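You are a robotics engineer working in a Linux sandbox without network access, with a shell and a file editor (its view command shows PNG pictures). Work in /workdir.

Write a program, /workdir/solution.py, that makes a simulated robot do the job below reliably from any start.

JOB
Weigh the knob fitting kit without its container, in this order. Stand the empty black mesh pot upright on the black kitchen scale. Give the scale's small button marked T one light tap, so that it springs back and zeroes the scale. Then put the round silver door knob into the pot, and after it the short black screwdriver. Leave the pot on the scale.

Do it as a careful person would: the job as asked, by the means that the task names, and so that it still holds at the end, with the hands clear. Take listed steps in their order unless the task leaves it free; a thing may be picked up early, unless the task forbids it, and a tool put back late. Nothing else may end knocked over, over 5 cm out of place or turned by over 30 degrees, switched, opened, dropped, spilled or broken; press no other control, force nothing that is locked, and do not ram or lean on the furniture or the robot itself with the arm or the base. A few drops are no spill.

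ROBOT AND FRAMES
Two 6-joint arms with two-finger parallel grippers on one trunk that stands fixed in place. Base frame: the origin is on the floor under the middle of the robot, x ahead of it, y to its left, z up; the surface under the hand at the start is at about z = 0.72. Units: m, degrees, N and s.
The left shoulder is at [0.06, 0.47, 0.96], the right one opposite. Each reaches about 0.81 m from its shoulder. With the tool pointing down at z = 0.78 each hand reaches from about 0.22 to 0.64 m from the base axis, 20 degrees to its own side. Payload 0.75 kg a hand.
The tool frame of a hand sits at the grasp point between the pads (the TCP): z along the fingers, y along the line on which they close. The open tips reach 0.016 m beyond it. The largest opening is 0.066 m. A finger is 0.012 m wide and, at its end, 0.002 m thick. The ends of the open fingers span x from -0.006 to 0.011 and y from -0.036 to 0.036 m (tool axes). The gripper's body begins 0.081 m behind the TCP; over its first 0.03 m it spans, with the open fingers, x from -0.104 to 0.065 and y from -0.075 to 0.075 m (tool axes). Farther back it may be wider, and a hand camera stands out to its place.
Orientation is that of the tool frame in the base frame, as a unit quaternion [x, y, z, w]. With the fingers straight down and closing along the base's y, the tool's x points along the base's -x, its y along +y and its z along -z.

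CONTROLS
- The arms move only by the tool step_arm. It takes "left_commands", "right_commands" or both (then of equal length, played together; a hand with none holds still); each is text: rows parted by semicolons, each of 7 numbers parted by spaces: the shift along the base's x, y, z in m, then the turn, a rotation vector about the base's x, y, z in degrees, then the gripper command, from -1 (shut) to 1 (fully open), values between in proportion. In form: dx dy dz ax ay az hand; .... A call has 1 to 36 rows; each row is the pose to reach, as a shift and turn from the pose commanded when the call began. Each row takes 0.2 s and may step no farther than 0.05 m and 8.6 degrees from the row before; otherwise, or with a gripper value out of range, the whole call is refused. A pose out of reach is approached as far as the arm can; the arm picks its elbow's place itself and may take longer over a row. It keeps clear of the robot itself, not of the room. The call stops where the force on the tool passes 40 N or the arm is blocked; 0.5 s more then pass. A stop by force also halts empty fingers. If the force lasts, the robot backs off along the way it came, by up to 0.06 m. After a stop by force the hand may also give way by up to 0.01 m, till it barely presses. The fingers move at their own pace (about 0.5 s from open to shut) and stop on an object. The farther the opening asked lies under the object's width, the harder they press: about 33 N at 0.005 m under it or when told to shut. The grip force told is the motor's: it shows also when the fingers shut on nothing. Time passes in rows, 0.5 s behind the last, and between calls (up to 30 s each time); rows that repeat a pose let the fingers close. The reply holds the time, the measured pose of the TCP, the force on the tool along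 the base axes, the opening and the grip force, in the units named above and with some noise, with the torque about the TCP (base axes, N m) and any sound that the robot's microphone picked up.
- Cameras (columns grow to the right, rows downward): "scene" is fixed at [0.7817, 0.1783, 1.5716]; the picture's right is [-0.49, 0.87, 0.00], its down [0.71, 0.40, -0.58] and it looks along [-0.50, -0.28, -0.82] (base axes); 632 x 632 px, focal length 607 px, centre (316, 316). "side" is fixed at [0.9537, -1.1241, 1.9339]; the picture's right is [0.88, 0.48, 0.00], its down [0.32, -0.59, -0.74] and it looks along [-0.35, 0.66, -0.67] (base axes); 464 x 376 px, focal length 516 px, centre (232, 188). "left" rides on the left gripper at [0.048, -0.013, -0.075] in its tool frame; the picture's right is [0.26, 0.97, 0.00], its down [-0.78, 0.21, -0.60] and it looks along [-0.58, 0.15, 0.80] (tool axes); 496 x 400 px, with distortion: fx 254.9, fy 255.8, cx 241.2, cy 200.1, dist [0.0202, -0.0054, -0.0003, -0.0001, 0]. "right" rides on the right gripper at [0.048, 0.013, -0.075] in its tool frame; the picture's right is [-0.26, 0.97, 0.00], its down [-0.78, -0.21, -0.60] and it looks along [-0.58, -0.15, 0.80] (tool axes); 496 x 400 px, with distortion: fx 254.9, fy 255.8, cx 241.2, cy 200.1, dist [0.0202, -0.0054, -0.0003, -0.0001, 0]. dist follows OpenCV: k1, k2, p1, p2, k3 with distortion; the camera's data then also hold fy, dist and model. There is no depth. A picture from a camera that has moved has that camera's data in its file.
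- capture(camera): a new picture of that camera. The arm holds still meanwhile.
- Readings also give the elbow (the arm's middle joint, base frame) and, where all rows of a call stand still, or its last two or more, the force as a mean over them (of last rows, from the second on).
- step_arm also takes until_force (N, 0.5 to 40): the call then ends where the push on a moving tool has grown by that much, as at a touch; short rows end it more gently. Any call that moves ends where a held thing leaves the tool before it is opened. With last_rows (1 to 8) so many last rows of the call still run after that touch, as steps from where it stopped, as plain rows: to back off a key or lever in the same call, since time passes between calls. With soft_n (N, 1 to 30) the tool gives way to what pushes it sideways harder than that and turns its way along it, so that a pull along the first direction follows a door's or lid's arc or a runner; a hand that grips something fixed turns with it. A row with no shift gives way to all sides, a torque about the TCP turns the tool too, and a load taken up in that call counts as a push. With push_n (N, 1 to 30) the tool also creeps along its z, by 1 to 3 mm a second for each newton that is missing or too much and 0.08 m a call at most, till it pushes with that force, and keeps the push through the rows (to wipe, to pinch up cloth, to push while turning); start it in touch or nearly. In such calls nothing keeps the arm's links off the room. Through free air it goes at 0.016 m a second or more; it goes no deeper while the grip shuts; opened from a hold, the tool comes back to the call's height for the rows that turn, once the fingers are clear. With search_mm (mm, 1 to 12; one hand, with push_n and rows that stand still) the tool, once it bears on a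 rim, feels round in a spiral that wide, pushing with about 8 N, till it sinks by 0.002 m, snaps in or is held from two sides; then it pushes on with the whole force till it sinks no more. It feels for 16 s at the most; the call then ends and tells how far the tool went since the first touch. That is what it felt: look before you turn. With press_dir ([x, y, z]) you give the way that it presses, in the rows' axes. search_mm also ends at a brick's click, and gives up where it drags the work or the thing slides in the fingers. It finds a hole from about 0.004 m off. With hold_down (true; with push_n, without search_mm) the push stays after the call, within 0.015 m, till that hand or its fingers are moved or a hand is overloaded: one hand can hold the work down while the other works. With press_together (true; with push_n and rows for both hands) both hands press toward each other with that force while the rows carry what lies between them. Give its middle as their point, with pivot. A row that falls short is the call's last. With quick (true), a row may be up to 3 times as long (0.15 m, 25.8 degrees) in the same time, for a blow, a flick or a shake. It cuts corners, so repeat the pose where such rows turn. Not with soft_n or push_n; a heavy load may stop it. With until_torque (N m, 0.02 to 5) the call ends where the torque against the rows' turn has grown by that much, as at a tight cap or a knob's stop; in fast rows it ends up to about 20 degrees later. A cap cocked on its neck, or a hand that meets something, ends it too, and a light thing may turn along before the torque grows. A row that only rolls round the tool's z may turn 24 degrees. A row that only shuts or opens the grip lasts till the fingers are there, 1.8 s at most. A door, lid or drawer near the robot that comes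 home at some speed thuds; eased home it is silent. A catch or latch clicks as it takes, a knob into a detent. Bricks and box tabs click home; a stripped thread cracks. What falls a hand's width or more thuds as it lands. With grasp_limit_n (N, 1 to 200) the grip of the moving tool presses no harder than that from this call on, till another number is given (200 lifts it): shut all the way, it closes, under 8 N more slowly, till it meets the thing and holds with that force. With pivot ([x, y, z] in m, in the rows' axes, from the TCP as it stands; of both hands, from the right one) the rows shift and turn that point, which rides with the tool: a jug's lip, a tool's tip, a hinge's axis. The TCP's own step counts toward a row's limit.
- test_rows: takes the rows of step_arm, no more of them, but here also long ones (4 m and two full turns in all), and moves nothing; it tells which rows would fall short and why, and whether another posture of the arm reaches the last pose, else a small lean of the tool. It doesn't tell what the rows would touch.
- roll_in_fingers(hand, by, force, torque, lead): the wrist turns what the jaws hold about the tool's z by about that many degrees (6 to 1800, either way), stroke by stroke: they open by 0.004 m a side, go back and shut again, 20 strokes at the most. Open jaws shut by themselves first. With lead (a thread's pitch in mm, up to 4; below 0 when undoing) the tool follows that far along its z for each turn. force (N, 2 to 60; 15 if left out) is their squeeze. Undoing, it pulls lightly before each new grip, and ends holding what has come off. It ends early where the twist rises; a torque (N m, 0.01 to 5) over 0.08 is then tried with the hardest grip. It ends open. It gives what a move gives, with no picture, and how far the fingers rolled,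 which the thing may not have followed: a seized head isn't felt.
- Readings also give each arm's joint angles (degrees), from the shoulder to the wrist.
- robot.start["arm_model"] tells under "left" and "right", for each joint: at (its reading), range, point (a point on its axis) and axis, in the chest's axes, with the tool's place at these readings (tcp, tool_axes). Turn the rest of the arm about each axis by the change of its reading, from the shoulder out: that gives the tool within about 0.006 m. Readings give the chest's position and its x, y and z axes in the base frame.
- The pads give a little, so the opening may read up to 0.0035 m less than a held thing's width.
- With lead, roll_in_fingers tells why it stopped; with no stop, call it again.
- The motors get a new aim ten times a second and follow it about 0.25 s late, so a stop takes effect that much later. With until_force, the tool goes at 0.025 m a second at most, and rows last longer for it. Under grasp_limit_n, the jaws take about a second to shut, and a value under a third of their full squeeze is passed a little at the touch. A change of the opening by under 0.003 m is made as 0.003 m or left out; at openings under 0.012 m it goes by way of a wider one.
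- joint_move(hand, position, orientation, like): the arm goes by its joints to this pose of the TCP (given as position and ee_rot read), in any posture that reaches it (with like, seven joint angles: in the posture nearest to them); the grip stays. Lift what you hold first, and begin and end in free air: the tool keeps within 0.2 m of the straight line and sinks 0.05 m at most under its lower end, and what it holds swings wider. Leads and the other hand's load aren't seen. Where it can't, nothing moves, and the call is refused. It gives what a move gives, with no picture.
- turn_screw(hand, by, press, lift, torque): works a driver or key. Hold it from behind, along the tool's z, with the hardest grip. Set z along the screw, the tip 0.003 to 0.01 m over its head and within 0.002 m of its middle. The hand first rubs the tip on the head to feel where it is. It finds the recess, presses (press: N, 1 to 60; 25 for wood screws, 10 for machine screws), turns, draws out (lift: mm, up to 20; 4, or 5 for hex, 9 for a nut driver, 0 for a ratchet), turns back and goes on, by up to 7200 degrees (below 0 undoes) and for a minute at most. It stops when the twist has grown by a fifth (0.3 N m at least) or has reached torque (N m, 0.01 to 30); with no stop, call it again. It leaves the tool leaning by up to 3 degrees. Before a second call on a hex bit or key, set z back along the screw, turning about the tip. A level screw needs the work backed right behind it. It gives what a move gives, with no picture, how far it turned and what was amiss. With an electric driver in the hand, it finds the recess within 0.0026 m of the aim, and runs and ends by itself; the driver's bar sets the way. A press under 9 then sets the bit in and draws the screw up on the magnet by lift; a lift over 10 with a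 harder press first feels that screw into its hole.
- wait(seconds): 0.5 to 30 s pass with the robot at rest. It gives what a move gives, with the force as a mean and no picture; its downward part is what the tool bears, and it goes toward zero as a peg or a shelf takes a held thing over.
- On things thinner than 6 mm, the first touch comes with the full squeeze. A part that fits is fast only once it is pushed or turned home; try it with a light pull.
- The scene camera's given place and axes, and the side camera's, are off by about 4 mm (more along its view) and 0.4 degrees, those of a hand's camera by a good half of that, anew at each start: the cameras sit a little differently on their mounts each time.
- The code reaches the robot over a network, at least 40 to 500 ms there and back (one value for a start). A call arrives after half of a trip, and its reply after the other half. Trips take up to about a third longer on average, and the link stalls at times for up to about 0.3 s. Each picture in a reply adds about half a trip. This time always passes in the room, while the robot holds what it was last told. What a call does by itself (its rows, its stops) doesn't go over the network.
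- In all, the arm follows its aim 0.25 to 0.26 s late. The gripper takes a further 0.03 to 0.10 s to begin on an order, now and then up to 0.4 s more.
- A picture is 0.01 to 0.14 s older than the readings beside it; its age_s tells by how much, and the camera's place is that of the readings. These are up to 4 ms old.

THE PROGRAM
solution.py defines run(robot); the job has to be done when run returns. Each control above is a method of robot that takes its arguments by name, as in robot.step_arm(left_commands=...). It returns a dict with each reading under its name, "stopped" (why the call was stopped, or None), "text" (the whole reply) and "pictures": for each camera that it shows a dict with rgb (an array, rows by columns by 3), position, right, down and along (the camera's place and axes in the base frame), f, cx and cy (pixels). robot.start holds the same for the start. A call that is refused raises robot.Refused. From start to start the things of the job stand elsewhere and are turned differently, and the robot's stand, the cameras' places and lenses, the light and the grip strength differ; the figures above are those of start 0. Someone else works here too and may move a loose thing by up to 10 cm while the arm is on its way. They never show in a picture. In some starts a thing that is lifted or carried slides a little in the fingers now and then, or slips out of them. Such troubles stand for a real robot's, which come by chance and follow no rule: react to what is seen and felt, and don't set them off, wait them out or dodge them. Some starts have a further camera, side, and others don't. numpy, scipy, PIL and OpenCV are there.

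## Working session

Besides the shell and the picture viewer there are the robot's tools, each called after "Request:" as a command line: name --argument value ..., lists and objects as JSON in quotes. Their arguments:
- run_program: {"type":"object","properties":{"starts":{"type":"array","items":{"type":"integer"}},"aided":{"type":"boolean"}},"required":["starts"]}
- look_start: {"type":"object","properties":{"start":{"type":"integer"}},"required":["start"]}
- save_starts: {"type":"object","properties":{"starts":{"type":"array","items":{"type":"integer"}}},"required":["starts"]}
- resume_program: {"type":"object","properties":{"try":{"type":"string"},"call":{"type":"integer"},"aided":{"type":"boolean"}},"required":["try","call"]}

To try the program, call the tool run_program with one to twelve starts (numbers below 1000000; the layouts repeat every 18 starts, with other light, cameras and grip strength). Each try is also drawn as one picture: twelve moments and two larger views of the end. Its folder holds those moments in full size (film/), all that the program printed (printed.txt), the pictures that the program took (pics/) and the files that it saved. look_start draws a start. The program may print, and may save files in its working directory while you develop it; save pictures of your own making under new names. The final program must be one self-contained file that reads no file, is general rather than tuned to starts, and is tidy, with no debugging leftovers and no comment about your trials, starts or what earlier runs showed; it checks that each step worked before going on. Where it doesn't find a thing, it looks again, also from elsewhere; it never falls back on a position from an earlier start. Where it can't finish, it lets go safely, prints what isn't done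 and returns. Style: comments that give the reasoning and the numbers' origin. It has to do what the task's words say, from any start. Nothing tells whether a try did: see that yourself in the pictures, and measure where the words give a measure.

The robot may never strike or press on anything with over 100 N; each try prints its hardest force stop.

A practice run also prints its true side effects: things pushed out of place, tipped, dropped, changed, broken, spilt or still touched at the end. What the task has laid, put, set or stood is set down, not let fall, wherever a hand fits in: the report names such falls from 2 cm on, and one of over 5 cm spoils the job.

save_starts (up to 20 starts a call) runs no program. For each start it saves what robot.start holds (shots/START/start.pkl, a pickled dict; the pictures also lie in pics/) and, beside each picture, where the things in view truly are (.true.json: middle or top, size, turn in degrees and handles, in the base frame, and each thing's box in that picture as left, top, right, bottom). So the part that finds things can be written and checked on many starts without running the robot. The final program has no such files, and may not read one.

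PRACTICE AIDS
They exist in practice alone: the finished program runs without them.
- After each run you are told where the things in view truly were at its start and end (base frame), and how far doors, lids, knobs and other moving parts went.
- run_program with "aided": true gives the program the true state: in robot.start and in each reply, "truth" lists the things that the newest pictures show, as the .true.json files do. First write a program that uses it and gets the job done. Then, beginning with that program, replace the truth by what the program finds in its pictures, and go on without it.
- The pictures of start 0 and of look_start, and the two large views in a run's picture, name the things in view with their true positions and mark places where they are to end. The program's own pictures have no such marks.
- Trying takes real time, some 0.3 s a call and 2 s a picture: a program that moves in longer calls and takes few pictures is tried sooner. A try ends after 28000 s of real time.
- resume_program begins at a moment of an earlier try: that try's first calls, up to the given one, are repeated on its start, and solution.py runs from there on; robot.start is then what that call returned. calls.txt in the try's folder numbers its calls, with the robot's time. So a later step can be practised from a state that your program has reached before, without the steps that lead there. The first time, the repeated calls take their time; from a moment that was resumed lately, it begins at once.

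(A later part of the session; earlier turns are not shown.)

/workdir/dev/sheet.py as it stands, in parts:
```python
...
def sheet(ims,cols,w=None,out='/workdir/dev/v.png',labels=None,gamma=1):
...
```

Request:
run_program --starts '[2078,2179,2280,2381,2482,2583,2684,2785,2886,2987,3088,3189]'

```text
start 2078: the program ran to its end; ended at 253 s after 144 calls; force stops 0; side effects: none; picture: runs/039_start2078/film.png
truly, at the start (base frame, m): pen pot middle [0.497, -0.346, 0.769], turned 95.0 degrees; kitchen scale pan top [0.468, -0.05, 0.738], turned -90.0 degrees; kitchen scale tare button middle [0.364, -0.105, 0.739], slid to -0.0 (shut 0.0, open 0.002); spare door knob middle [0.398, 0.166, 0.734], turned 4.0 degrees; stubby screwdriver middle [0.484, 0.237, 0.736], turned 112.0 degrees; kitchen scale middle [0.45, -0.05, 0.729], turned -90.0 degrees
truly, at the end (base frame, m): pen pot middle [0.457, -0.034, 0.787], turned 34.0 degrees; kitchen scale pan top [0.468, -0.05, 0.738], turned -90.0 degrees; kitchen scale tare button middle [0.364, -0.105, 0.739], slid to -0.0 (shut 0.0, open 0.002); spare door knob middle [0.44, -0.025, 0.754], turned 29.0 degrees; stubby screwdriver middle [0.459, -0.028, 0.781], turned 79.0 degrees; cordless screwdriver middle [0.661, 0.436, 0.741], turned 8.0 degrees; screwdriver battery middle [0.671, 0.36, 0.741], turned 8.0 degrees; kitchen scale middle [0.45, -0.05, 0.729], turned -90.0 degrees
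truly, parts that move: kitchen scale tare button slides from 0 (shut) to 2 (open) mm: -0 at the start, -0 to -0 on the way, -0 at the end; screwdriver forward button slides from 0 (shut) to 3 (open) mm: -0 at the start, -0 to -0 on the way, -0 at the end; screwdriver reverse button slides from 0 (shut) to 3 (open) mm: -0 at the start, -0 to -0 on the way, -0 at the end; screwdriver bit holder turns from 0 (shut) to 360 (open) degrees: 0 at the start, 0 to 0 on the way, 0 at the end; left door release clip turns from 0 (shut) to 16 (open) degrees: -0 at the start, -0 to -0 on the way, -0 at the end

start 2179: the program ran to its end; ended at 283 s after 144 calls; force stops 0; side effects: none; picture: runs/039_start2179/film.png
truly, at the start (base frame, m): pen pot middle [0.447, -0.16, 0.769], turned 10.0 degrees; kitchen scale pan top [0.468, 0.0, 0.738], turned -90.0 degrees; kitchen scale tare button middle [0.364, -0.055, 0.739], slid to -0.0 (shut 0.0, open 0.002); spare door knob middle [0.358, 0.274, 0.734], turned -78.0 degrees; stubby screwdriver middle [0.496, 0.202, 0.736], turned 42.0 degrees; kitchen scale middle [0.45, 0.0, 0.729], turned -90.0 degrees
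truly, at the end (base frame, m): pen pot middle [0.473, 0.001, 0.787], turned -54.0 degrees; kitchen scale pan top [0.468, 0.0, 0.738], turned -90.0 degrees; kitchen scale tare button middle [0.364, -0.055, 0.739], slid to -0.0 (shut 0.0, open 0.002); spare door knob middle [0.485, -0.015, 0.756], turned -92.0 degrees; stubby screwdriver middle [0.475, 0.003, 0.788], turned -167.0 degrees; screwdriver reverse button middle [0.657, 0.508, 0.763], slid to -0.0 (shut 0.0, open 0.003); screwdriver battery middle [0.671, 0.41, 0.741], turned 8.0 degrees; screwdriver forward button middle [0.654, 0.53, 0.763], slid to -0.0 (shut 0.0, open 0.003); cordless screwdriver middle [0.661, 0.486, 0.741], turned 8.0 degrees; screwdriver bit holder middle [0.647, 0.58, 0.741], turned to 0.0 degrees (shut 0.0, open 360.0); left door release clip middle [0.772, -0.515, 0.812], turned to -0.0 degrees (shut 0.0, open 16.0)
truly, parts that move: kitchen scale tare button slides from 0 (shut) to 2 (open) mm: -0 at the start, -0 to -0 on the way, -0 at the end; screwdriver reverse button slides from 0 (shut) to 3 (open) mm: -0 at the start, -0 to -0 on the way, -0 at the end; screwdriver forward button slides from 0 (shut) to 3 (open) mm: -0 at the start, -0 to -0 on the way, -0 at the end; screwdriver bit holder turns from 0 (shut) to 360 (open) degrees: 0 at the start, 0 to 0 on the way, 0 at the end; left door release clip turns from 0 (shut) to 16 (open) degrees: -0 at the start, -0 to -0 on the way, -0 at the end

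start 2280: the program ran to its end; ended at 240 s after 143 calls; force stops 0; side effects: none; picture: runs/039_start2280/film.png
truly, at the start (base frame, m): pen pot middle [0.407, -0.256, 0.769], turned -66.0 degrees; kitchen scale pan top [0.468, -0.05, 0.738], turned -90.0 degrees; kitchen scale tare button middle [0.364, -0.105, 0.739], slid to -0.0 (shut 0.0, open 0.002); spare door knob middle [0.5, 0.08, 0.734], turned -125.0 degrees; stubby screwdriver middle [0.456, 0.175, 0.736], turned -42.0 degrees; kitchen scale middle [0.45, -0.05, 0.729], turned -90.0 degrees
truly, at the end (base frame, m): pen pot middle [0.458, -0.032, 0.787], turned -102.0 degrees; kitchen scale pan top [0.468, -0.05, 0.738], turned -90.0 degrees; kitchen scale tare button middle [0.364, -0.105, 0.739], slid to -0.0 (shut 0.0, open 0.002); spare door knob middle [0.454, -0.023, 0.756], turned -91.0 degrees; stubby screwdriver middle [0.451, -0.035, 0.782], turned 178.0 degrees; cordless screwdriver middle [0.661, 0.436, 0.741], turned 8.0 degrees; screwdriver battery middle [0.671, 0.36, 0.741], turned 8.0 degrees; kitchen scale middle [0.45, -0.05, 0.729], turned -90.0 degrees
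truly, parts that move: kitchen scale tare button slides from 0 (shut) to 2 (open) mm: -0 at the start, -0 to -0 on the way, -0 at the end; screwdriver bit holder turns from 0 (shut) to 360 (open) degrees: 0 at the start, 0 to 0 on the way, 0 at the end; screwdriver reverse button slides from 0 (shut) to 3 (open) mm: -0 at the start, -0 to -0 on the way, -0 at the end; screwdriver forward button slides from 0 (shut) to 3 (open) mm: -0 at the start, -0 to -0 on the way, -0 at the end

start 2381: the program ran to its end; ended at 259 s after 136 calls; force stops 0; side effects: none; picture: runs/039_start2381/film.png
truly, at the start (base frame, m): pen pot middle [0.564, -0.327, 0.769], turned 130.0 degrees; kitchen scale pan top [0.518, -0.05, 0.738], turned -90.0 degrees; kitchen scale tare button middle [0.414, -0.105, 0.739], slid to -0.0 (shut 0.0, open 0.002); spare door knob middle [0.517, 0.239, 0.734], turned 33.0 degrees; stubby screwdriver middle [0.571, 0.125, 0.736], turned 72.0 degrees; kitchen scale middle [0.5, -0.05, 0.729], turned -90.0 degrees
truly, at the end (base frame, m): pen pot middle [0.506, -0.028, 0.787], turned 142.0 degrees; kitchen scale pan top [0.518, -0.05, 0.738], turned -90.0 degrees; kitchen scale tare button middle [0.414, -0.105, 0.739], slid to -0.0 (shut 0.0, open 0.002); spare door knob middle [0.511, -0.035, 0.756], turned 35.0 degrees; stubby screwdriver middle [0.501, -0.026, 0.782], turned 164.0 degrees; cordless screwdriver middle [0.71, 0.436, 0.741], turned 8.0 degrees; screwdriver battery middle [0.721, 0.36, 0.741], turned 8.0 degrees
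truly, parts that move: kitchen scale tare button slides from 0 (shut) to 2 (open) mm: -0 at the start, -0 to -0 on the way, -0 at the end; screwdriver reverse button slides from 0 (shut) to 3 (open) mm: -0 at the start, -0 to -0 on the way, -0 at the end; screwdriver forward button slides from 0 (shut) to 3 (open) mm: -0 at the start, -0 to -0 on the way, -0 at the end; left door release clip turns from 0 (shut) to 16 (open) degrees: -0 at the start, -0 to -0 on the way, -0 at the end; screwdriver bit holder turns from 0 (shut) to 360 (open) degrees: 0 at the start, 0 to 0 on the way, 0 at the end

start 2482: the program ran to its end; ended at 250 s after 137 calls; force stops 0; side effects: none; picture: runs/039_start2482/film.png
truly, at the start (base frame, m): pen pot middle [0.559, -0.325, 0.769], turned 151.0 degrees; kitchen scale pan top [0.518, -0.05, 0.738], turned -90.0 degrees; kitchen scale tare button middle [0.414, -0.105, 0.739], slid to -0.0 (shut 0.0, open 0.002); spare door knob middle [0.511, 0.211, 0.734], turned 131.0 degrees; stubby screwdriver middle [0.583, 0.291, 0.736], turned 154.0 degrees; kitchen scale middle [0.5, -0.05, 0.729], turned -90.0 degrees
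truly, at the end (base frame, m): pen pot middle [0.505, -0.033, 0.787], turned 147.0 degrees; kitchen scale pan top [0.518, -0.05, 0.738], turned -90.0 degrees; kitchen scale tare button middle [0.414, -0.105, 0.739], slid to -0.0 (shut 0.0, open 0.002); spare door knob middle [0.505, -0.034, 0.756], turned 98.0 degrees; stubby screwdriver middle [0.498, -0.033, 0.782], turned 160.0 degrees; screwdriver reverse button middle [0.707, 0.458, 0.763], slid to -0.0 (shut 0.0, open 0.003); cordless screwdriver middle [0.711, 0.436, 0.741], turned 8.0 degrees; screwdriver battery middle [0.721, 0.36, 0.741], turned 8.0 degrees; screwdriver bit holder middle [0.697, 0.53, 0.741], turned to 0.0 degrees (shut 0.0, open 360.0)
truly, parts that move: kitchen scale tare button slides from 0 (shut) to 2 (open) mm: -0 at the start, -0 to -0 on the way, -0 at the end; screwdriver reverse button slides from 0 (shut) to 3 (open) mm: -0 at the start, -0 to -0 on the way, -0 at the end; screwdriver bit holder turns from 0 (shut) to 360 (open) degrees: 0 at the start, 0 to 0 on the way, 0 at the end; screwdriver forward button slides from 0 (shut) to 3 (open) mm: -0 at the start, -0 to -0 on the way, -0 at the end; left door release clip turns from 0 (shut) to 16 (open) degrees: -0 at the start, -0 to -0 on the way, -0 at the end

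start 2583: the program ran to its end; ended at 368 s after 182 calls; force stops 0; side effects: none; picture: runs/039_start2583/film.png
truly, at the start (base frame, m): pen pot middle [0.418, -0.283, 0.769], turned -35.0 degrees; kitchen scale pan top [0.468, -0.1, 0.738], turned -90.0 degrees; kitchen scale tare button middle [0.364, -0.155, 0.739], slid to -0.0 (shut 0.0, open 0.002); spare door knob middle [0.523, 0.058, 0.734], turned -23.0 degrees; stubby screwdriver middle [0.479, 0.213, 0.736], turned -133.0 degrees; kitchen scale middle [0.45, -0.1, 0.729], turned -90.0 degrees
truly, at the end (base frame, m): pen pot middle [0.457, -0.085, 0.787], turned -84.0 degrees; kitchen scale pan top [0.468, -0.1, 0.738], turned -90.0 degrees; kitchen scale tare button middle [0.364, -0.155, 0.739], slid to -0.0 (shut 0.0, open 0.002); spare door knob middle [0.456, -0.064, 0.754], turned 89.0 degrees; stubby screwdriver middle [0.452, -0.083, 0.781], turned 158.0 degrees; screwdriver forward button middle [0.654, 0.43, 0.763], slid to -0.0 (shut 0.0, open 0.003); screwdriver reverse button middle [0.657, 0.408, 0.763], slid to -0.0 (shut 0.0, open 0.003); cordless screwdriver middle [0.661, 0.386, 0.741], turned 8.0 degrees; screwdriver bit holder middle [0.647, 0.48, 0.741], turned to 0.0 degrees (shut 0.0, open 360.0); screwdriver battery middle [0.671, 0.31, 0.741], turned 8.0 degrees; kitchen scale middle [0.45, -0.1, 0.729], turned -90.0 degrees; sponge middle [0.45, 0.74, 0.736]
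truly, parts that move: kitchen scale tare button slides from 0 (shut) to 2 (open) mm: -0 at the start, -0 to -0 on the way, -0 at the end; screwdriver forward button slides from 0 (shut) to 3 (open) mm: -0 at the start, -0 to -0 on the way, -0 at the end; screwdriver reverse button slides from 0 (shut) to 3 (open) mm: -0 at the start, -0 to -0 on the way, -0 at the end; screwdriver bit holder turns from 0 (shut) to 360 (open) degrees: 0 at the start, 0 to 0 on the way, 0 at the end

start 2684: the program ran to its end; ended at 248 s after 140 calls; force stops 0; side effects: none; picture: runs/039_start2684/film.png
truly, at the start (base frame, m): pen pot middle [0.391, -0.299, 0.769], turned -30.0 degrees; kitchen scale pan top [0.468, -0.1, 0.738], turned -90.0 degrees; kitchen scale tare button middle [0.364, -0.155, 0.739], slid to -0.0 (shut 0.0, open 0.002); spare door knob middle [0.396, 0.099, 0.734], turned -78.0 degrees; stubby screwdriver middle [0.498, 0.168, 0.736], turned -100.0 degrees; kitchen scale middle [0.45, -0.1, 0.729], turned -90.0 degrees
truly, at the end (base frame, m): pen pot middle [0.454, -0.082, 0.787], turned -31.0 degrees; kitchen scale pan top [0.468, -0.1, 0.738], turned -90.0 degrees; kitchen scale tare button middle [0.364, -0.155, 0.739], slid to -0.0 (shut 0.0, open 0.002); spare door knob middle [0.458, -0.092, 0.756], turned -122.0 degrees; stubby screwdriver middle [0.45, -0.074, 0.781], turned 155.0 degrees; cordless screwdriver middle [0.66, 0.386, 0.741], turned 8.0 degrees; screwdriver battery middle [0.671, 0.31, 0.741], turned 8.0 degrees; kitchen scale middle [0.45, -0.1, 0.729], turned -90.0 degrees; sponge middle [0.45, 0.74, 0.736]
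truly, parts that move: kitchen scale tare button slides from 0 (shut) to 2 (open) mm: -0 at the start, -0 to -0 on the way, -0 at the end; left door release clip turns from 0 (shut) to 16 (open) degrees: -0 at the start, -0 to -0 on the way, -0 at the end; screwdriver reverse button slides from 0 (shut) to 3 (open) mm: -0 at the start, -0 to -0 on the way, -0 at the end; screwdriver forward button slides from 0 (shut) to 3 (open) mm: -0 at the start, -0 to -0 on the way, -0 at the end

start 2785: the program ran to its end; ended at 245 s after 141 calls; force stops 0; side effects: none; picture: runs/039_start2785/film.png
truly, at the start (base frame, m): pen pot middle [0.45, -0.355, 0.769], turned -45.0 degrees; kitchen scale pan top [0.418, -0.1, 0.738], turned -90.0 degrees; kitchen scale tare button middle [0.314, -0.155, 0.739], slid to -0.0 (shut 0.0, open 0.002); spare door knob middle [0.488, 0.128, 0.734], turned -179.0 degrees; stubby screwdriver middle [0.392, 0.167, 0.736], turned 154.0 degrees; kitchen scale middle [0.4, -0.1, 0.729], turned -90.0 degrees; left door panel middle [0.696, -0.225, 0.78], turned 1.0 degrees
truly, at the end (base frame, m): pen pot middle [0.405, -0.081, 0.787], turned 2.0 degrees; kitchen scale pan top [0.418, -0.1, 0.738], turned -90.0 degrees; kitchen scale tare button middle [0.314, -0.155, 0.739], slid to -0.0 (shut 0.0, open 0.002); spare door knob middle [0.415, -0.097, 0.756], turned 147.0 degrees; stubby screwdriver middle [0.405, -0.075, 0.781], turned 75.0 degrees; cordless screwdriver middle [0.61, 0.386, 0.741], turned 8.0 degrees; screwdriver battery middle [0.621, 0.31, 0.741], turned 8.0 degrees; kitchen scale middle [0.4, -0.1, 0.729], turned -90.0 degrees; padded batten middle [0.7, -0.315, 0.743], turned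 -89.0 degrees; left door panel middle [0.696, -0.225, 0.78], turned 1.0 degrees; sponge middle [0.4, 0.74, 0.736]; left door release clip middle [0.722, -0.615, 0.812], turned to -0.0 degrees (shut 0.0, open 16.0)
truly, parts that move: kitchen scale tare button slides from 0 (shut) to 2 (open) mm: -0 at the start, -0 to -0 on the way, -0 at the end; screwdriver bit holder turns from 0 (shut) to 360 (open) degrees: 0 at the start, 0 to 0 on the way, 0 at the end; left door release clip turns from 0 (shut) to 16 (open) degrees: -0 at the start, -0 to -0 on the way, -0 at the end; screwdriver reverse button slides from 0 (shut) to 3 (open) mm: -0 at the start, -0 to -0 on the way, -0 at the end; screwdriver forward button slides from 0 (shut) to 3 (open) mm: -0 at the start, -0 to -0 on the way, -0 at the end

start 2886: the program ran to its end; ended at 288 s after 139 calls; force stops 0; side effects: none; picture: runs/039_start2886/film.png
truly, at the start (base frame, m): pen pot middle [0.435, -0.363, 0.769], turned -102.0 degrees; kitchen scale pan top [0.418, -0.05, 0.738], turned -90.0 degrees; kitchen scale tare button middle [0.314, -0.105, 0.739], slid to -0.0 (shut 0.0, open 0.002); spare door knob middle [0.375, 0.152, 0.734], turned -43.0 degrees; stubby screwdriver middle [0.439, 0.142, 0.736], turned 77.0 degrees; kitchen scale middle [0.4, -0.05, 0.729], turned -90.0 degrees
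truly, at the end (base frame, m): pen pot middle [0.422, -0.054, 0.787], turned -85.0 degrees; kitchen scale pan top [0.418, -0.05, 0.738], turned -90.0 degrees; kitchen scale tare button middle [0.314, -0.105, 0.739], slid to -0.0 (shut 0.0, open 0.002); spare door knob middle [0.424, -0.049, 0.756], turned -10.0 degrees; stubby screwdriver middle [0.416, -0.05, 0.782], turned 169.0 degrees; cordless screwdriver middle [0.611, 0.436, 0.741], turned 8.0 degrees; screwdriver battery middle [0.621, 0.36, 0.741], turned 8.0 degrees; left door release clip middle [0.722, -0.565, 0.812], turned to -0.0 degrees (shut 0.0, open 16.0); padded batten middle [0.7, -0.265, 0.743], turned -89.0 degrees; kitchen scale middle [0.4, -0.05, 0.729], turned -90.0 degrees; left door panel middle [0.696, -0.175, 0.78], turned 1.0 degrees
truly, parts that move: kitchen scale tare button slides from 0 (shut) to 2 (open) mm: -0 at the start, -0 to -0 on the way, -0 at the end; screwdriver forward button slides from 0 (shut) to 3 (open) mm: -0 at the start, -0 to -0 on the way, -0 at the end; left door release clip turns from 0 (shut) to 16 (open) degrees: -0 at the start, -0 to -0 on the way, -0 at the end; screwdriver reverse button slides from 0 (shut) to 3 (open) mm: -0 at the start, -0 to -0 on the way, -0 at the end; screwdriver bit holder turns from 0 (shut) to 360 (open) degrees: 0 at the start, 0 to 0 on the way, 0 at the end

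start 2987: the program ran to its end; ended at 245 s after 145 calls; force stops 0; side effects: none; picture: runs/039_start2987/film.png
truly, at the start (base frame, m): pen pot middle [0.373, -0.368, 0.769], turned -94.0 degrees; kitchen scale pan top [0.418, -0.05, 0.738], turned -90.0 degrees; kitchen scale tare button middle [0.314, -0.105, 0.739], slid to -0.0 (shut 0.0, open 0.002); spare door knob middle [0.384, 0.258, 0.734], turned -50.0 degrees; stubby screwdriver middle [0.375, 0.101, 0.736], turned -91.0 degrees; kitchen scale middle [0.4, -0.05, 0.729], turned -90.0 degrees; padded batten middle [0.7, 0.095, 0.743], turned -91.0 degrees
truly, at the end (base frame, m): pen pot middle [0.423, -0.056, 0.787], turned -87.0 degrees; kitchen scale pan top [0.418, -0.05, 0.738], turned -90.0 degrees; kitchen scale tare button middle [0.314, -0.105, 0.739], slid to -0.0 (shut 0.0, open 0.002); spare door knob middle [0.426, -0.049, 0.756], turned -29.0 degrees; stubby screwdriver middle [0.417, -0.057, 0.782], turned 167.0 degrees; screwdriver reverse button middle [0.607, 0.458, 0.763], slid to -0.0 (shut 0.0, open 0.003); screwdriver forward button middle [0.604, 0.48, 0.763], slid to -0.0 (shut 0.0, open 0.003); cordless screwdriver middle [0.611, 0.436, 0.741], turned 8.0 degrees; screwdriver battery middle [0.621, 0.36, 0.741], turned 8.0 degrees; screwdriver bit holder middle [0.597, 0.53, 0.741], turned to 0.0 degrees (shut 0.0, open 360.0); left door release clip middle [0.722, -0.565, 0.812], turned to -0.0 degrees (shut 0.0, open 16.0); padded batten middle [0.7, -0.265, 0.743], turned -89.0 degrees; kitchen scale middle [0.4, -0.05, 0.729], turned -90.0 degrees
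truly, parts that move: kitchen scale tare button slides from 0 (shut) to 2 (open) mm: -0 at the start, -0 to -0 on the way, -0 at the end; screwdriver reverse button slides from 0 (shut) to 3 (open) mm: -0 at the start, -0 to -0 on the way, -0 at the end; screwdriver forward button slides from 0 (shut) to 3 (open) mm: -0 at the start, -0 to -0 on the way, -0 at the end; screwdriver bit holder turns from 0 (shut) to 360 (open) degrees: 0 at the start, 0 to 0 on the way, 0 at the end; left door release clip turns from 0 (shut) to 16 (open) degrees: -0 at the start, -0 to -0 on the way, -0 at the end

start 3088: the program ran to its end; ended at 256 s after 141 calls; force stops 0; side effects: none; picture: runs/039_start3088/film.png
truly, at the start (base frame, m): pen pot middle [0.487, -0.345, 0.769], turned 76.0 degrees; kitchen scale pan top [0.468, -0.05, 0.738], turned -90.0 degrees; kitchen scale tare button middle [0.364, -0.105, 0.739], slid to -0.0 (shut 0.0, open 0.002); spare door knob middle [0.346, 0.167, 0.734], turned -121.0 degrees; stubby screwdriver middle [0.495, 0.099, 0.736], turned 42.0 degrees; kitchen scale middle [0.45, -0.05, 0.729], turned -90.0 degrees
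truly, at the end (base frame, m): pen pot middle [0.453, -0.033, 0.787], turned 58.0 degrees; kitchen scale pan top [0.468, -0.05, 0.738], turned -90.0 degrees; kitchen scale tare button middle [0.364, -0.105, 0.739], slid to -0.0 (shut 0.0, open 0.002); spare door knob middle [0.464, -0.048, 0.756], turned -109.0 degrees; stubby screwdriver middle [0.451, -0.027, 0.781], turned 91.0 degrees; cordless screwdriver middle [0.661, 0.436, 0.741], turned 8.0 degrees; screwdriver battery middle [0.671, 0.36, 0.741], turned 8.0 degrees; screwdriver bit holder middle [0.647, 0.53, 0.741], turned to 0.0 degrees (shut 0.0, open 360.0); kitchen scale middle [0.45, -0.05, 0.729], turned -90.0 degrees
truly, parts that move: kitchen scale tare button slides from 0 (shut) to 2 (open) mm: -0 at the start, -0 to -0 on the way, -0 at the end; screwdriver reverse button slides from 0 (shut) to 3 (open) mm: -0 at the start, -0 to -0 on the way, -0 at the end; screwdriver forward button slides from 0 (shut) to 3 (open) mm: -0 at the start, -0 to -0 on the way, -0 at the end; screwdriver bit holder turns from 0 (shut) to 360 (open) degrees: 0 at the start, 0 to 0 on the way, 0 at the end; left door release clip turns from 0 (shut) to 16 (open) degrees: -0 at the start, -0 to -0 on the way, -0 at the end

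start 3189: the program ran to its end; ended at 257 s after 140 calls; force stops 0; side effects: none; picture: runs/039_start3189/film.png
truly, at the start (base frame, m): pen pot middle [0.445, -0.189, 0.769], turned -102.0 degrees; kitchen scale pan top [0.468, 0.0, 0.738], turned -90.0 degrees; kitchen scale tare button middle [0.364, -0.055, 0.739], slid to -0.0 (shut 0.0, open 0.002); spare door knob middle [0.361, 0.203, 0.734], turned 148.0 degrees; stubby screwdriver middle [0.416, 0.304, 0.736], turned -123.0 degrees; kitchen scale middle [0.45, 0.0, 0.729], turned -90.0 degrees
truly, at the end (base frame, m): pen pot middle [0.473, -0.008, 0.787], turned -145.0 degrees; kitchen scale pan top [0.468, 0.0, 0.738], turned -90.0 degrees; kitchen scale tare button middle [0.364, -0.055, 0.739], slid to -0.0 (shut 0.0, open 0.002); spare door knob middle [0.473, -0.016, 0.756], turned 180.0 degrees; stubby screwdriver middle [0.473, -0.001, 0.782], turned 95.0 degrees; screwdriver battery middle [0.671, 0.41, 0.741], turned 8.0 degrees; cordless screwdriver middle [0.661, 0.486, 0.741], turned 8.0 degrees; left door release clip middle [0.772, -0.515, 0.812], turned to -0.0 degrees (shut 0.0, open 16.0)
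truly, parts that move: kitchen scale tare button slides from 0 (shut) to 2 (open) mm: -0 at the start, -0 to -0 on the way, -0 at the end; screwdriver bit holder turns from 0 (shut) to 360 (open) degrees: 0 at the start, 0 to 0 on the way, 0 at the end; left door release clip turns from 0 (shut) to 16 (open) degrees: -0 at the start, -0 to -0 on the way, -0 at the end; screwdriver reverse button slides from 0 (shut) to 3 (open) mm: -0 at the start, -0 to -0 on the way, -0 at the end; screwdriver forward button slides from 0 (shut) to 3 (open) mm: -0 at the start, -0 to -0 on the way, -0 at the end
```

```bash
cd /workdir && cmp solution.py old/final1.py && echo same; ls runs | tail -15; for d in runs/039_*; do echo "== $d: $(wc -l < $d/calls.txt) calls; printed: $(cat $d/printed.txt | head -5)"; done; cat dev/sheet.py
```

```text
same
038_start75
038_start76
038_start77
039_start2078
039_start2179
039_start2280
039_start2381
039_start2482
039_start2583
039_start2684
039_start2785
039_start2886
039_start2987
039_start3088
039_start3189
== runs/039_start2078: 144 calls; printed: 
== runs/039_start2179: 144 calls; printed: 
== runs/039_start2280: 143 calls; printed: 
== runs/039_start2381: 136 calls; printed: 
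== runs/039_start2482: 137 calls; printed: 
== runs/039_start2583: 182 calls; printed: 
== runs/039_start2684: 140 calls; printed: 
== runs/039_start2785: 141 calls; printed: 
== runs/039_start2886: 139 calls; printed: 
== runs/039_start2987: 145 calls; printed: 
== runs/039_start3088: 141 calls; printed: 
== runs/039_start3189: 140 calls; printed: 
import numpy as np,cv2
def sheet(ims,cols,w=None,out='/workdir/dev/v.png',labels=None,gamma=1):
    ims=[np.ascontiguousarray(i[:,:,::-1]) for i in ims]
    w=w or ims[0].shape[1]; h=int(round(ims[0].shape[0]*w/ims[0].shape[1]))
    ims=[cv2.resize(i,(w,h),interpolation=cv2.INTER_AREA if i.shape[1]>w else cv2.INTER_CUBIC) for i in ims]
    if gamma!=1: ims=[(255*(i/255.)**gamma).astype(np.uint8) for i in ims]
    for k,i in enumerate(ims): cv2.putText(i,str(labels[k] if labels else k),(4,16),0,.5,(0,0,255),1)
    while len(ims)%cols: ims.append(np.zeros_like(ims[0]))
    cv2.imwrite(out,np.vstack([np.hstack(ims[k:k+cols]) for k in range(0,len(ims),cols)]))
```

```bash
cd /workdir/dev && python3 -c "
import glob,numpy as np
from PIL import Image
from sheet import sheet
ims=[];lab=[]
for d in sorted(glob.glob('../runs/039_*')):
    p=sorted(glob.glob(d+'/pics/*_left.png'))[-1]
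    ims.append(np.array(Image.open(p).convert('RGB'))[0:220,60:340]); lab.append(d[-4:])
sheet(ims,4,w=420,labels=lab)
"; ls ../runs/039_start2583; ls ../runs/039_start2583/pics | grep png | tr '\n' ' '; cut -c1-150 ../runs/039_start2583/calls.txt | grep -n -E "joint_move|capture" | head -80
```

```text
calls.txt
film
film.png
pics
printed.txt
solution.py
000_left.png 000_right.png 000_scene.png 000_side.png 010_scene.png 011_side.png 012_left.png 013_right.png 016_left.png 019_left.png 021_left.png 024_right.png 029_right.png 031_right.png 034_scene.png 035_side.png 036_left.png 037_right.png 040_right.png 042_right.png 055_left.png 066_right.png 078_left.png 088_left.png 090_scene.png 091_side.png 092_left.png 093_right.png 095_right.png 098_right.png 109_left.png 121_left.png 135_left.png 142_left.png 145_scene.png 146_side.png 147_left.png 148_right.png 150_left.png 153_left.png 164_right.png 172_right.png 177_left.png 179_scene.png 180_side.png 181_left.png 182_right.png 184_left.png 187_left.png 200_right.png 209_right.png 214_left.png 2:2 2.1 s joint_move
4:4 4.2 s joint_move
8:8 21.4 s capture
9:9 21.9 s capture
10:10 22.3 s capture
11:11 22.8 s capture
13:13 32.3 s capture
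15:15 39.0 s capture
17:17 43.3 s capture
19:19 45.4 s capture
22:22 58.3 s capture
24:24 62.7 s capture
26:26 69.9 s capture
27:27 70.4 s capture
28:28 70.8 s capture
29:29 71.3 s capture
31:31 80.3 s capture
33:33 84.2 s capture
43:43 97.6 s capture
52:52 109.9 s capture
62:62 124.0 s capture
65:65 129.5 s joint_move
69:69 145.5 s capture
71:71 152.8 s capture
72:72 153.3 s capture
73:73 153.7 s capture
74:74 154.2 s capture
76:76 160.7 s capture
78:78 164.5 s capture
88:88 177.6 s capture
98:98 199.7 s capture
110:110 225.2 s capture
116:116 246.2 s capture
118:118 253.4 s capture
119:119 253.9 s capture
120:120 254.4 s capture
121:121 254.9 s capture
123:123 262.7 s capture
125:125 268.4 s capture
135:135 282.7 s capture
143:143 290.6 s capture
147:147 298.2 s capture
149:149 305.4 s capture
150:150 305.9 s capture
151:151 306.4 s capture
152:152 306.9 s capture
154:154 316.7 s capture
156:156 323.8 s capture
168:168 342.9 s capture
177:177 352.2 s capture
181:181 361.2 s capture
```

View /workdir/dev/v.png

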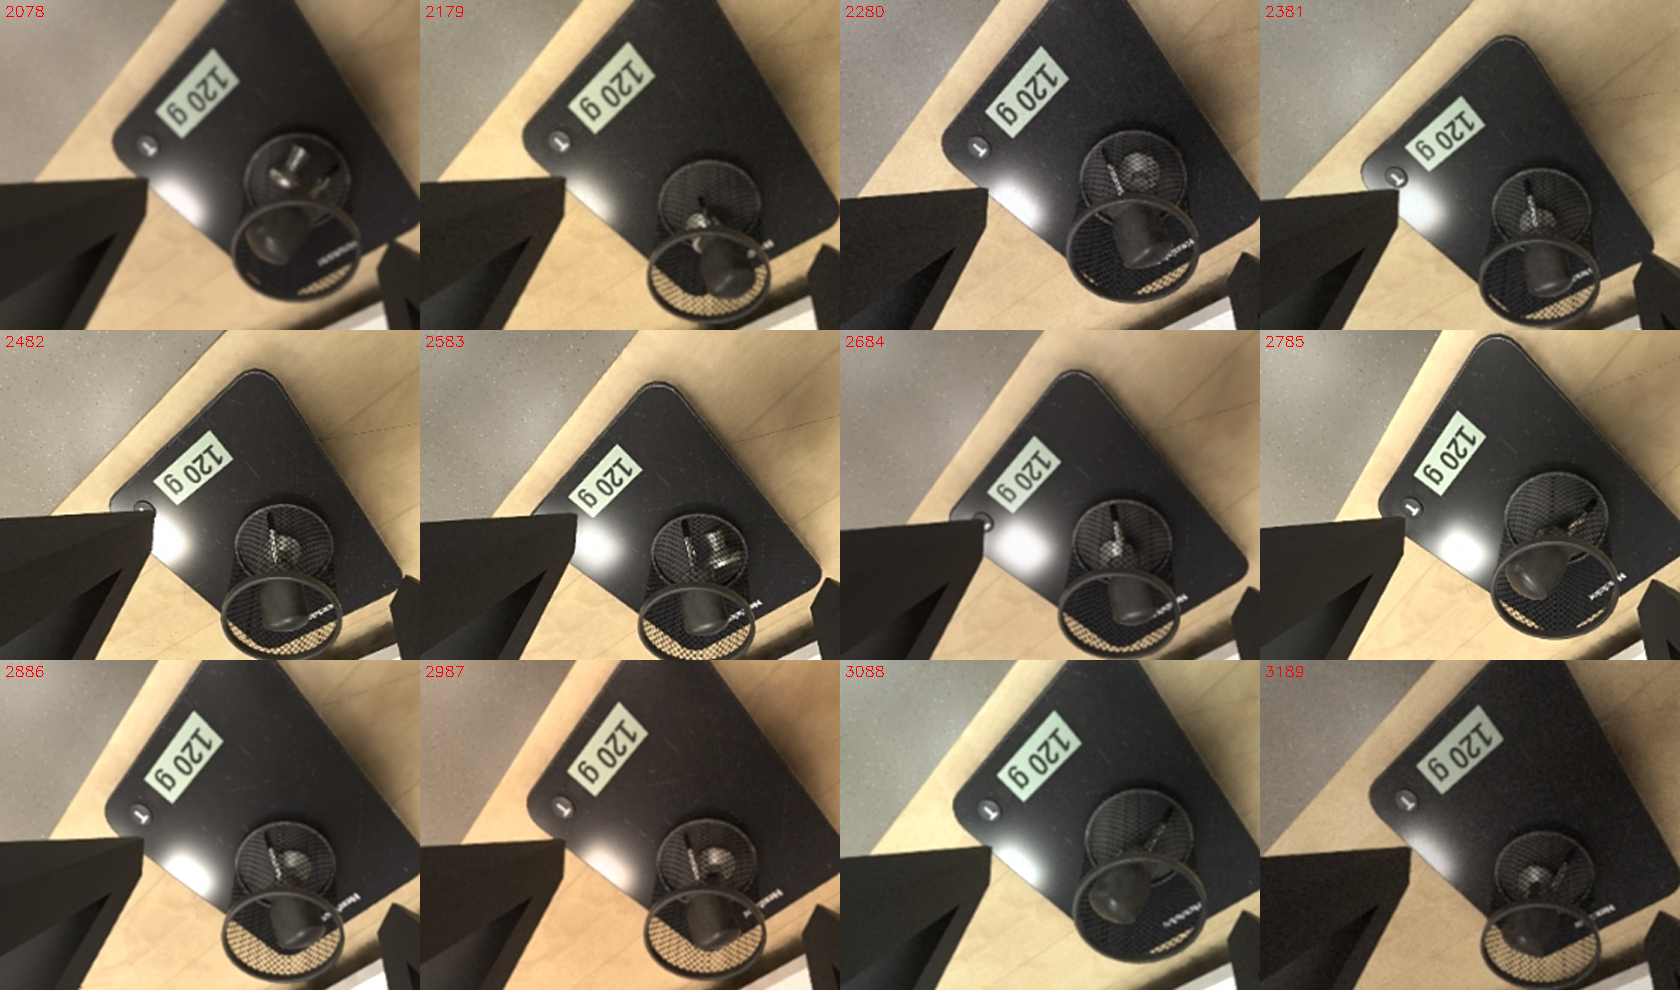

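```bash
cd /workdir/dev && python3 -c "
import glob,numpy as np
from PIL import Image
from sheet import sheet
d='../runs/039_start2583/pics/'
n=['042_right','055_left','066_right','078_left','088_left','092_left','095_right','098_right','109_left','121_left','135_left','142_left','153_left','177_left','187_left','214_left']
sheet([np.array(Image.open(d+k+'.png').convert('RGB')) for k in n],4,w=420,labels=n)
sheet([np.array(Image.open(d+k+'.png').convert('RGB')) for k in ['000_scene','034_scene','090_scene','145_scene']],2,w=632,labels=['000','034','090','145'],out='/workdir/dev/v2.png')
"; sed -n 40,112p ../runs/039_start2583/calls.txt | cut -c1-130
```

```text
40 92.3 s step_arm
41 93.5 s step_arm
42 97.3 s step_arm
43 97.6 s capture
44 99.1 s step_arm
45 100.2 s step_arm
46 101.2 s step_arm
47 102.3 s step_arm
48 103.3 s step_arm
49 104.7 s step_arm
50 106.2 s step_arm
51 109.6 s step_arm
52 109.9 s capture
53 115.5 s step_arm
54 116.5 s step_arm
55 117.5 s step_arm
56 118.6 s step_arm
57 119.6 s step_arm
58 120.6 s step_arm
59 121.7 s step_arm
60 122.7 s step_arm
61 123.7 s step_arm
62 124.0 s capture
63 126.1 s step_arm
64 128.4 s step_arm
65 129.5 s joint_move
66 137.5 s step_arm
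67 138.9 s step_arm
68 145.1 s step_arm
69 145.5 s capture
70 152.5 s step_arm
71 152.8 s capture
72 153.3 s capture
73 153.7 s capture
74 154.2 s capture
75 160.3 s step_arm
76 160.7 s capture
77 164.2 s step_arm
78 164.5 s capture
79 166.1 s step_arm
80 167.2 s step_arm
81 168.2 s step_arm
82 169.2 s step_arm
83 170.3 s step_arm
84 171.4 s step_arm
85 172.8 s step_arm
86 174.1 s step_arm
87 177.3 s step_arm
88 177.6 s capture
89 178.8 s step_arm
90 179.8 s step_arm
91 180.9 s step_arm
92 182.0 s step_arm
93 183.1 s step_arm
94 184.5 s step_arm
95 185.9 s step_arm
96 193.2 s step_arm
97 199.4 s step_arm
98 199.7 s capture
99 206.7 s step_arm
100 214.7 s step_arm
101 216.5 s step_arm
102 217.5 s step_arm
103 218.6 s step_arm
104 219.6 s step_arm
105 220.6 s step_arm
106 221.8 s step_arm
107 222.7 s step_arm
108 223.8 s step_arm
109 224.9 s step_arm
110 225.2 s capture
111 228.1 s step_arm
112 229.9 s step_arm
```

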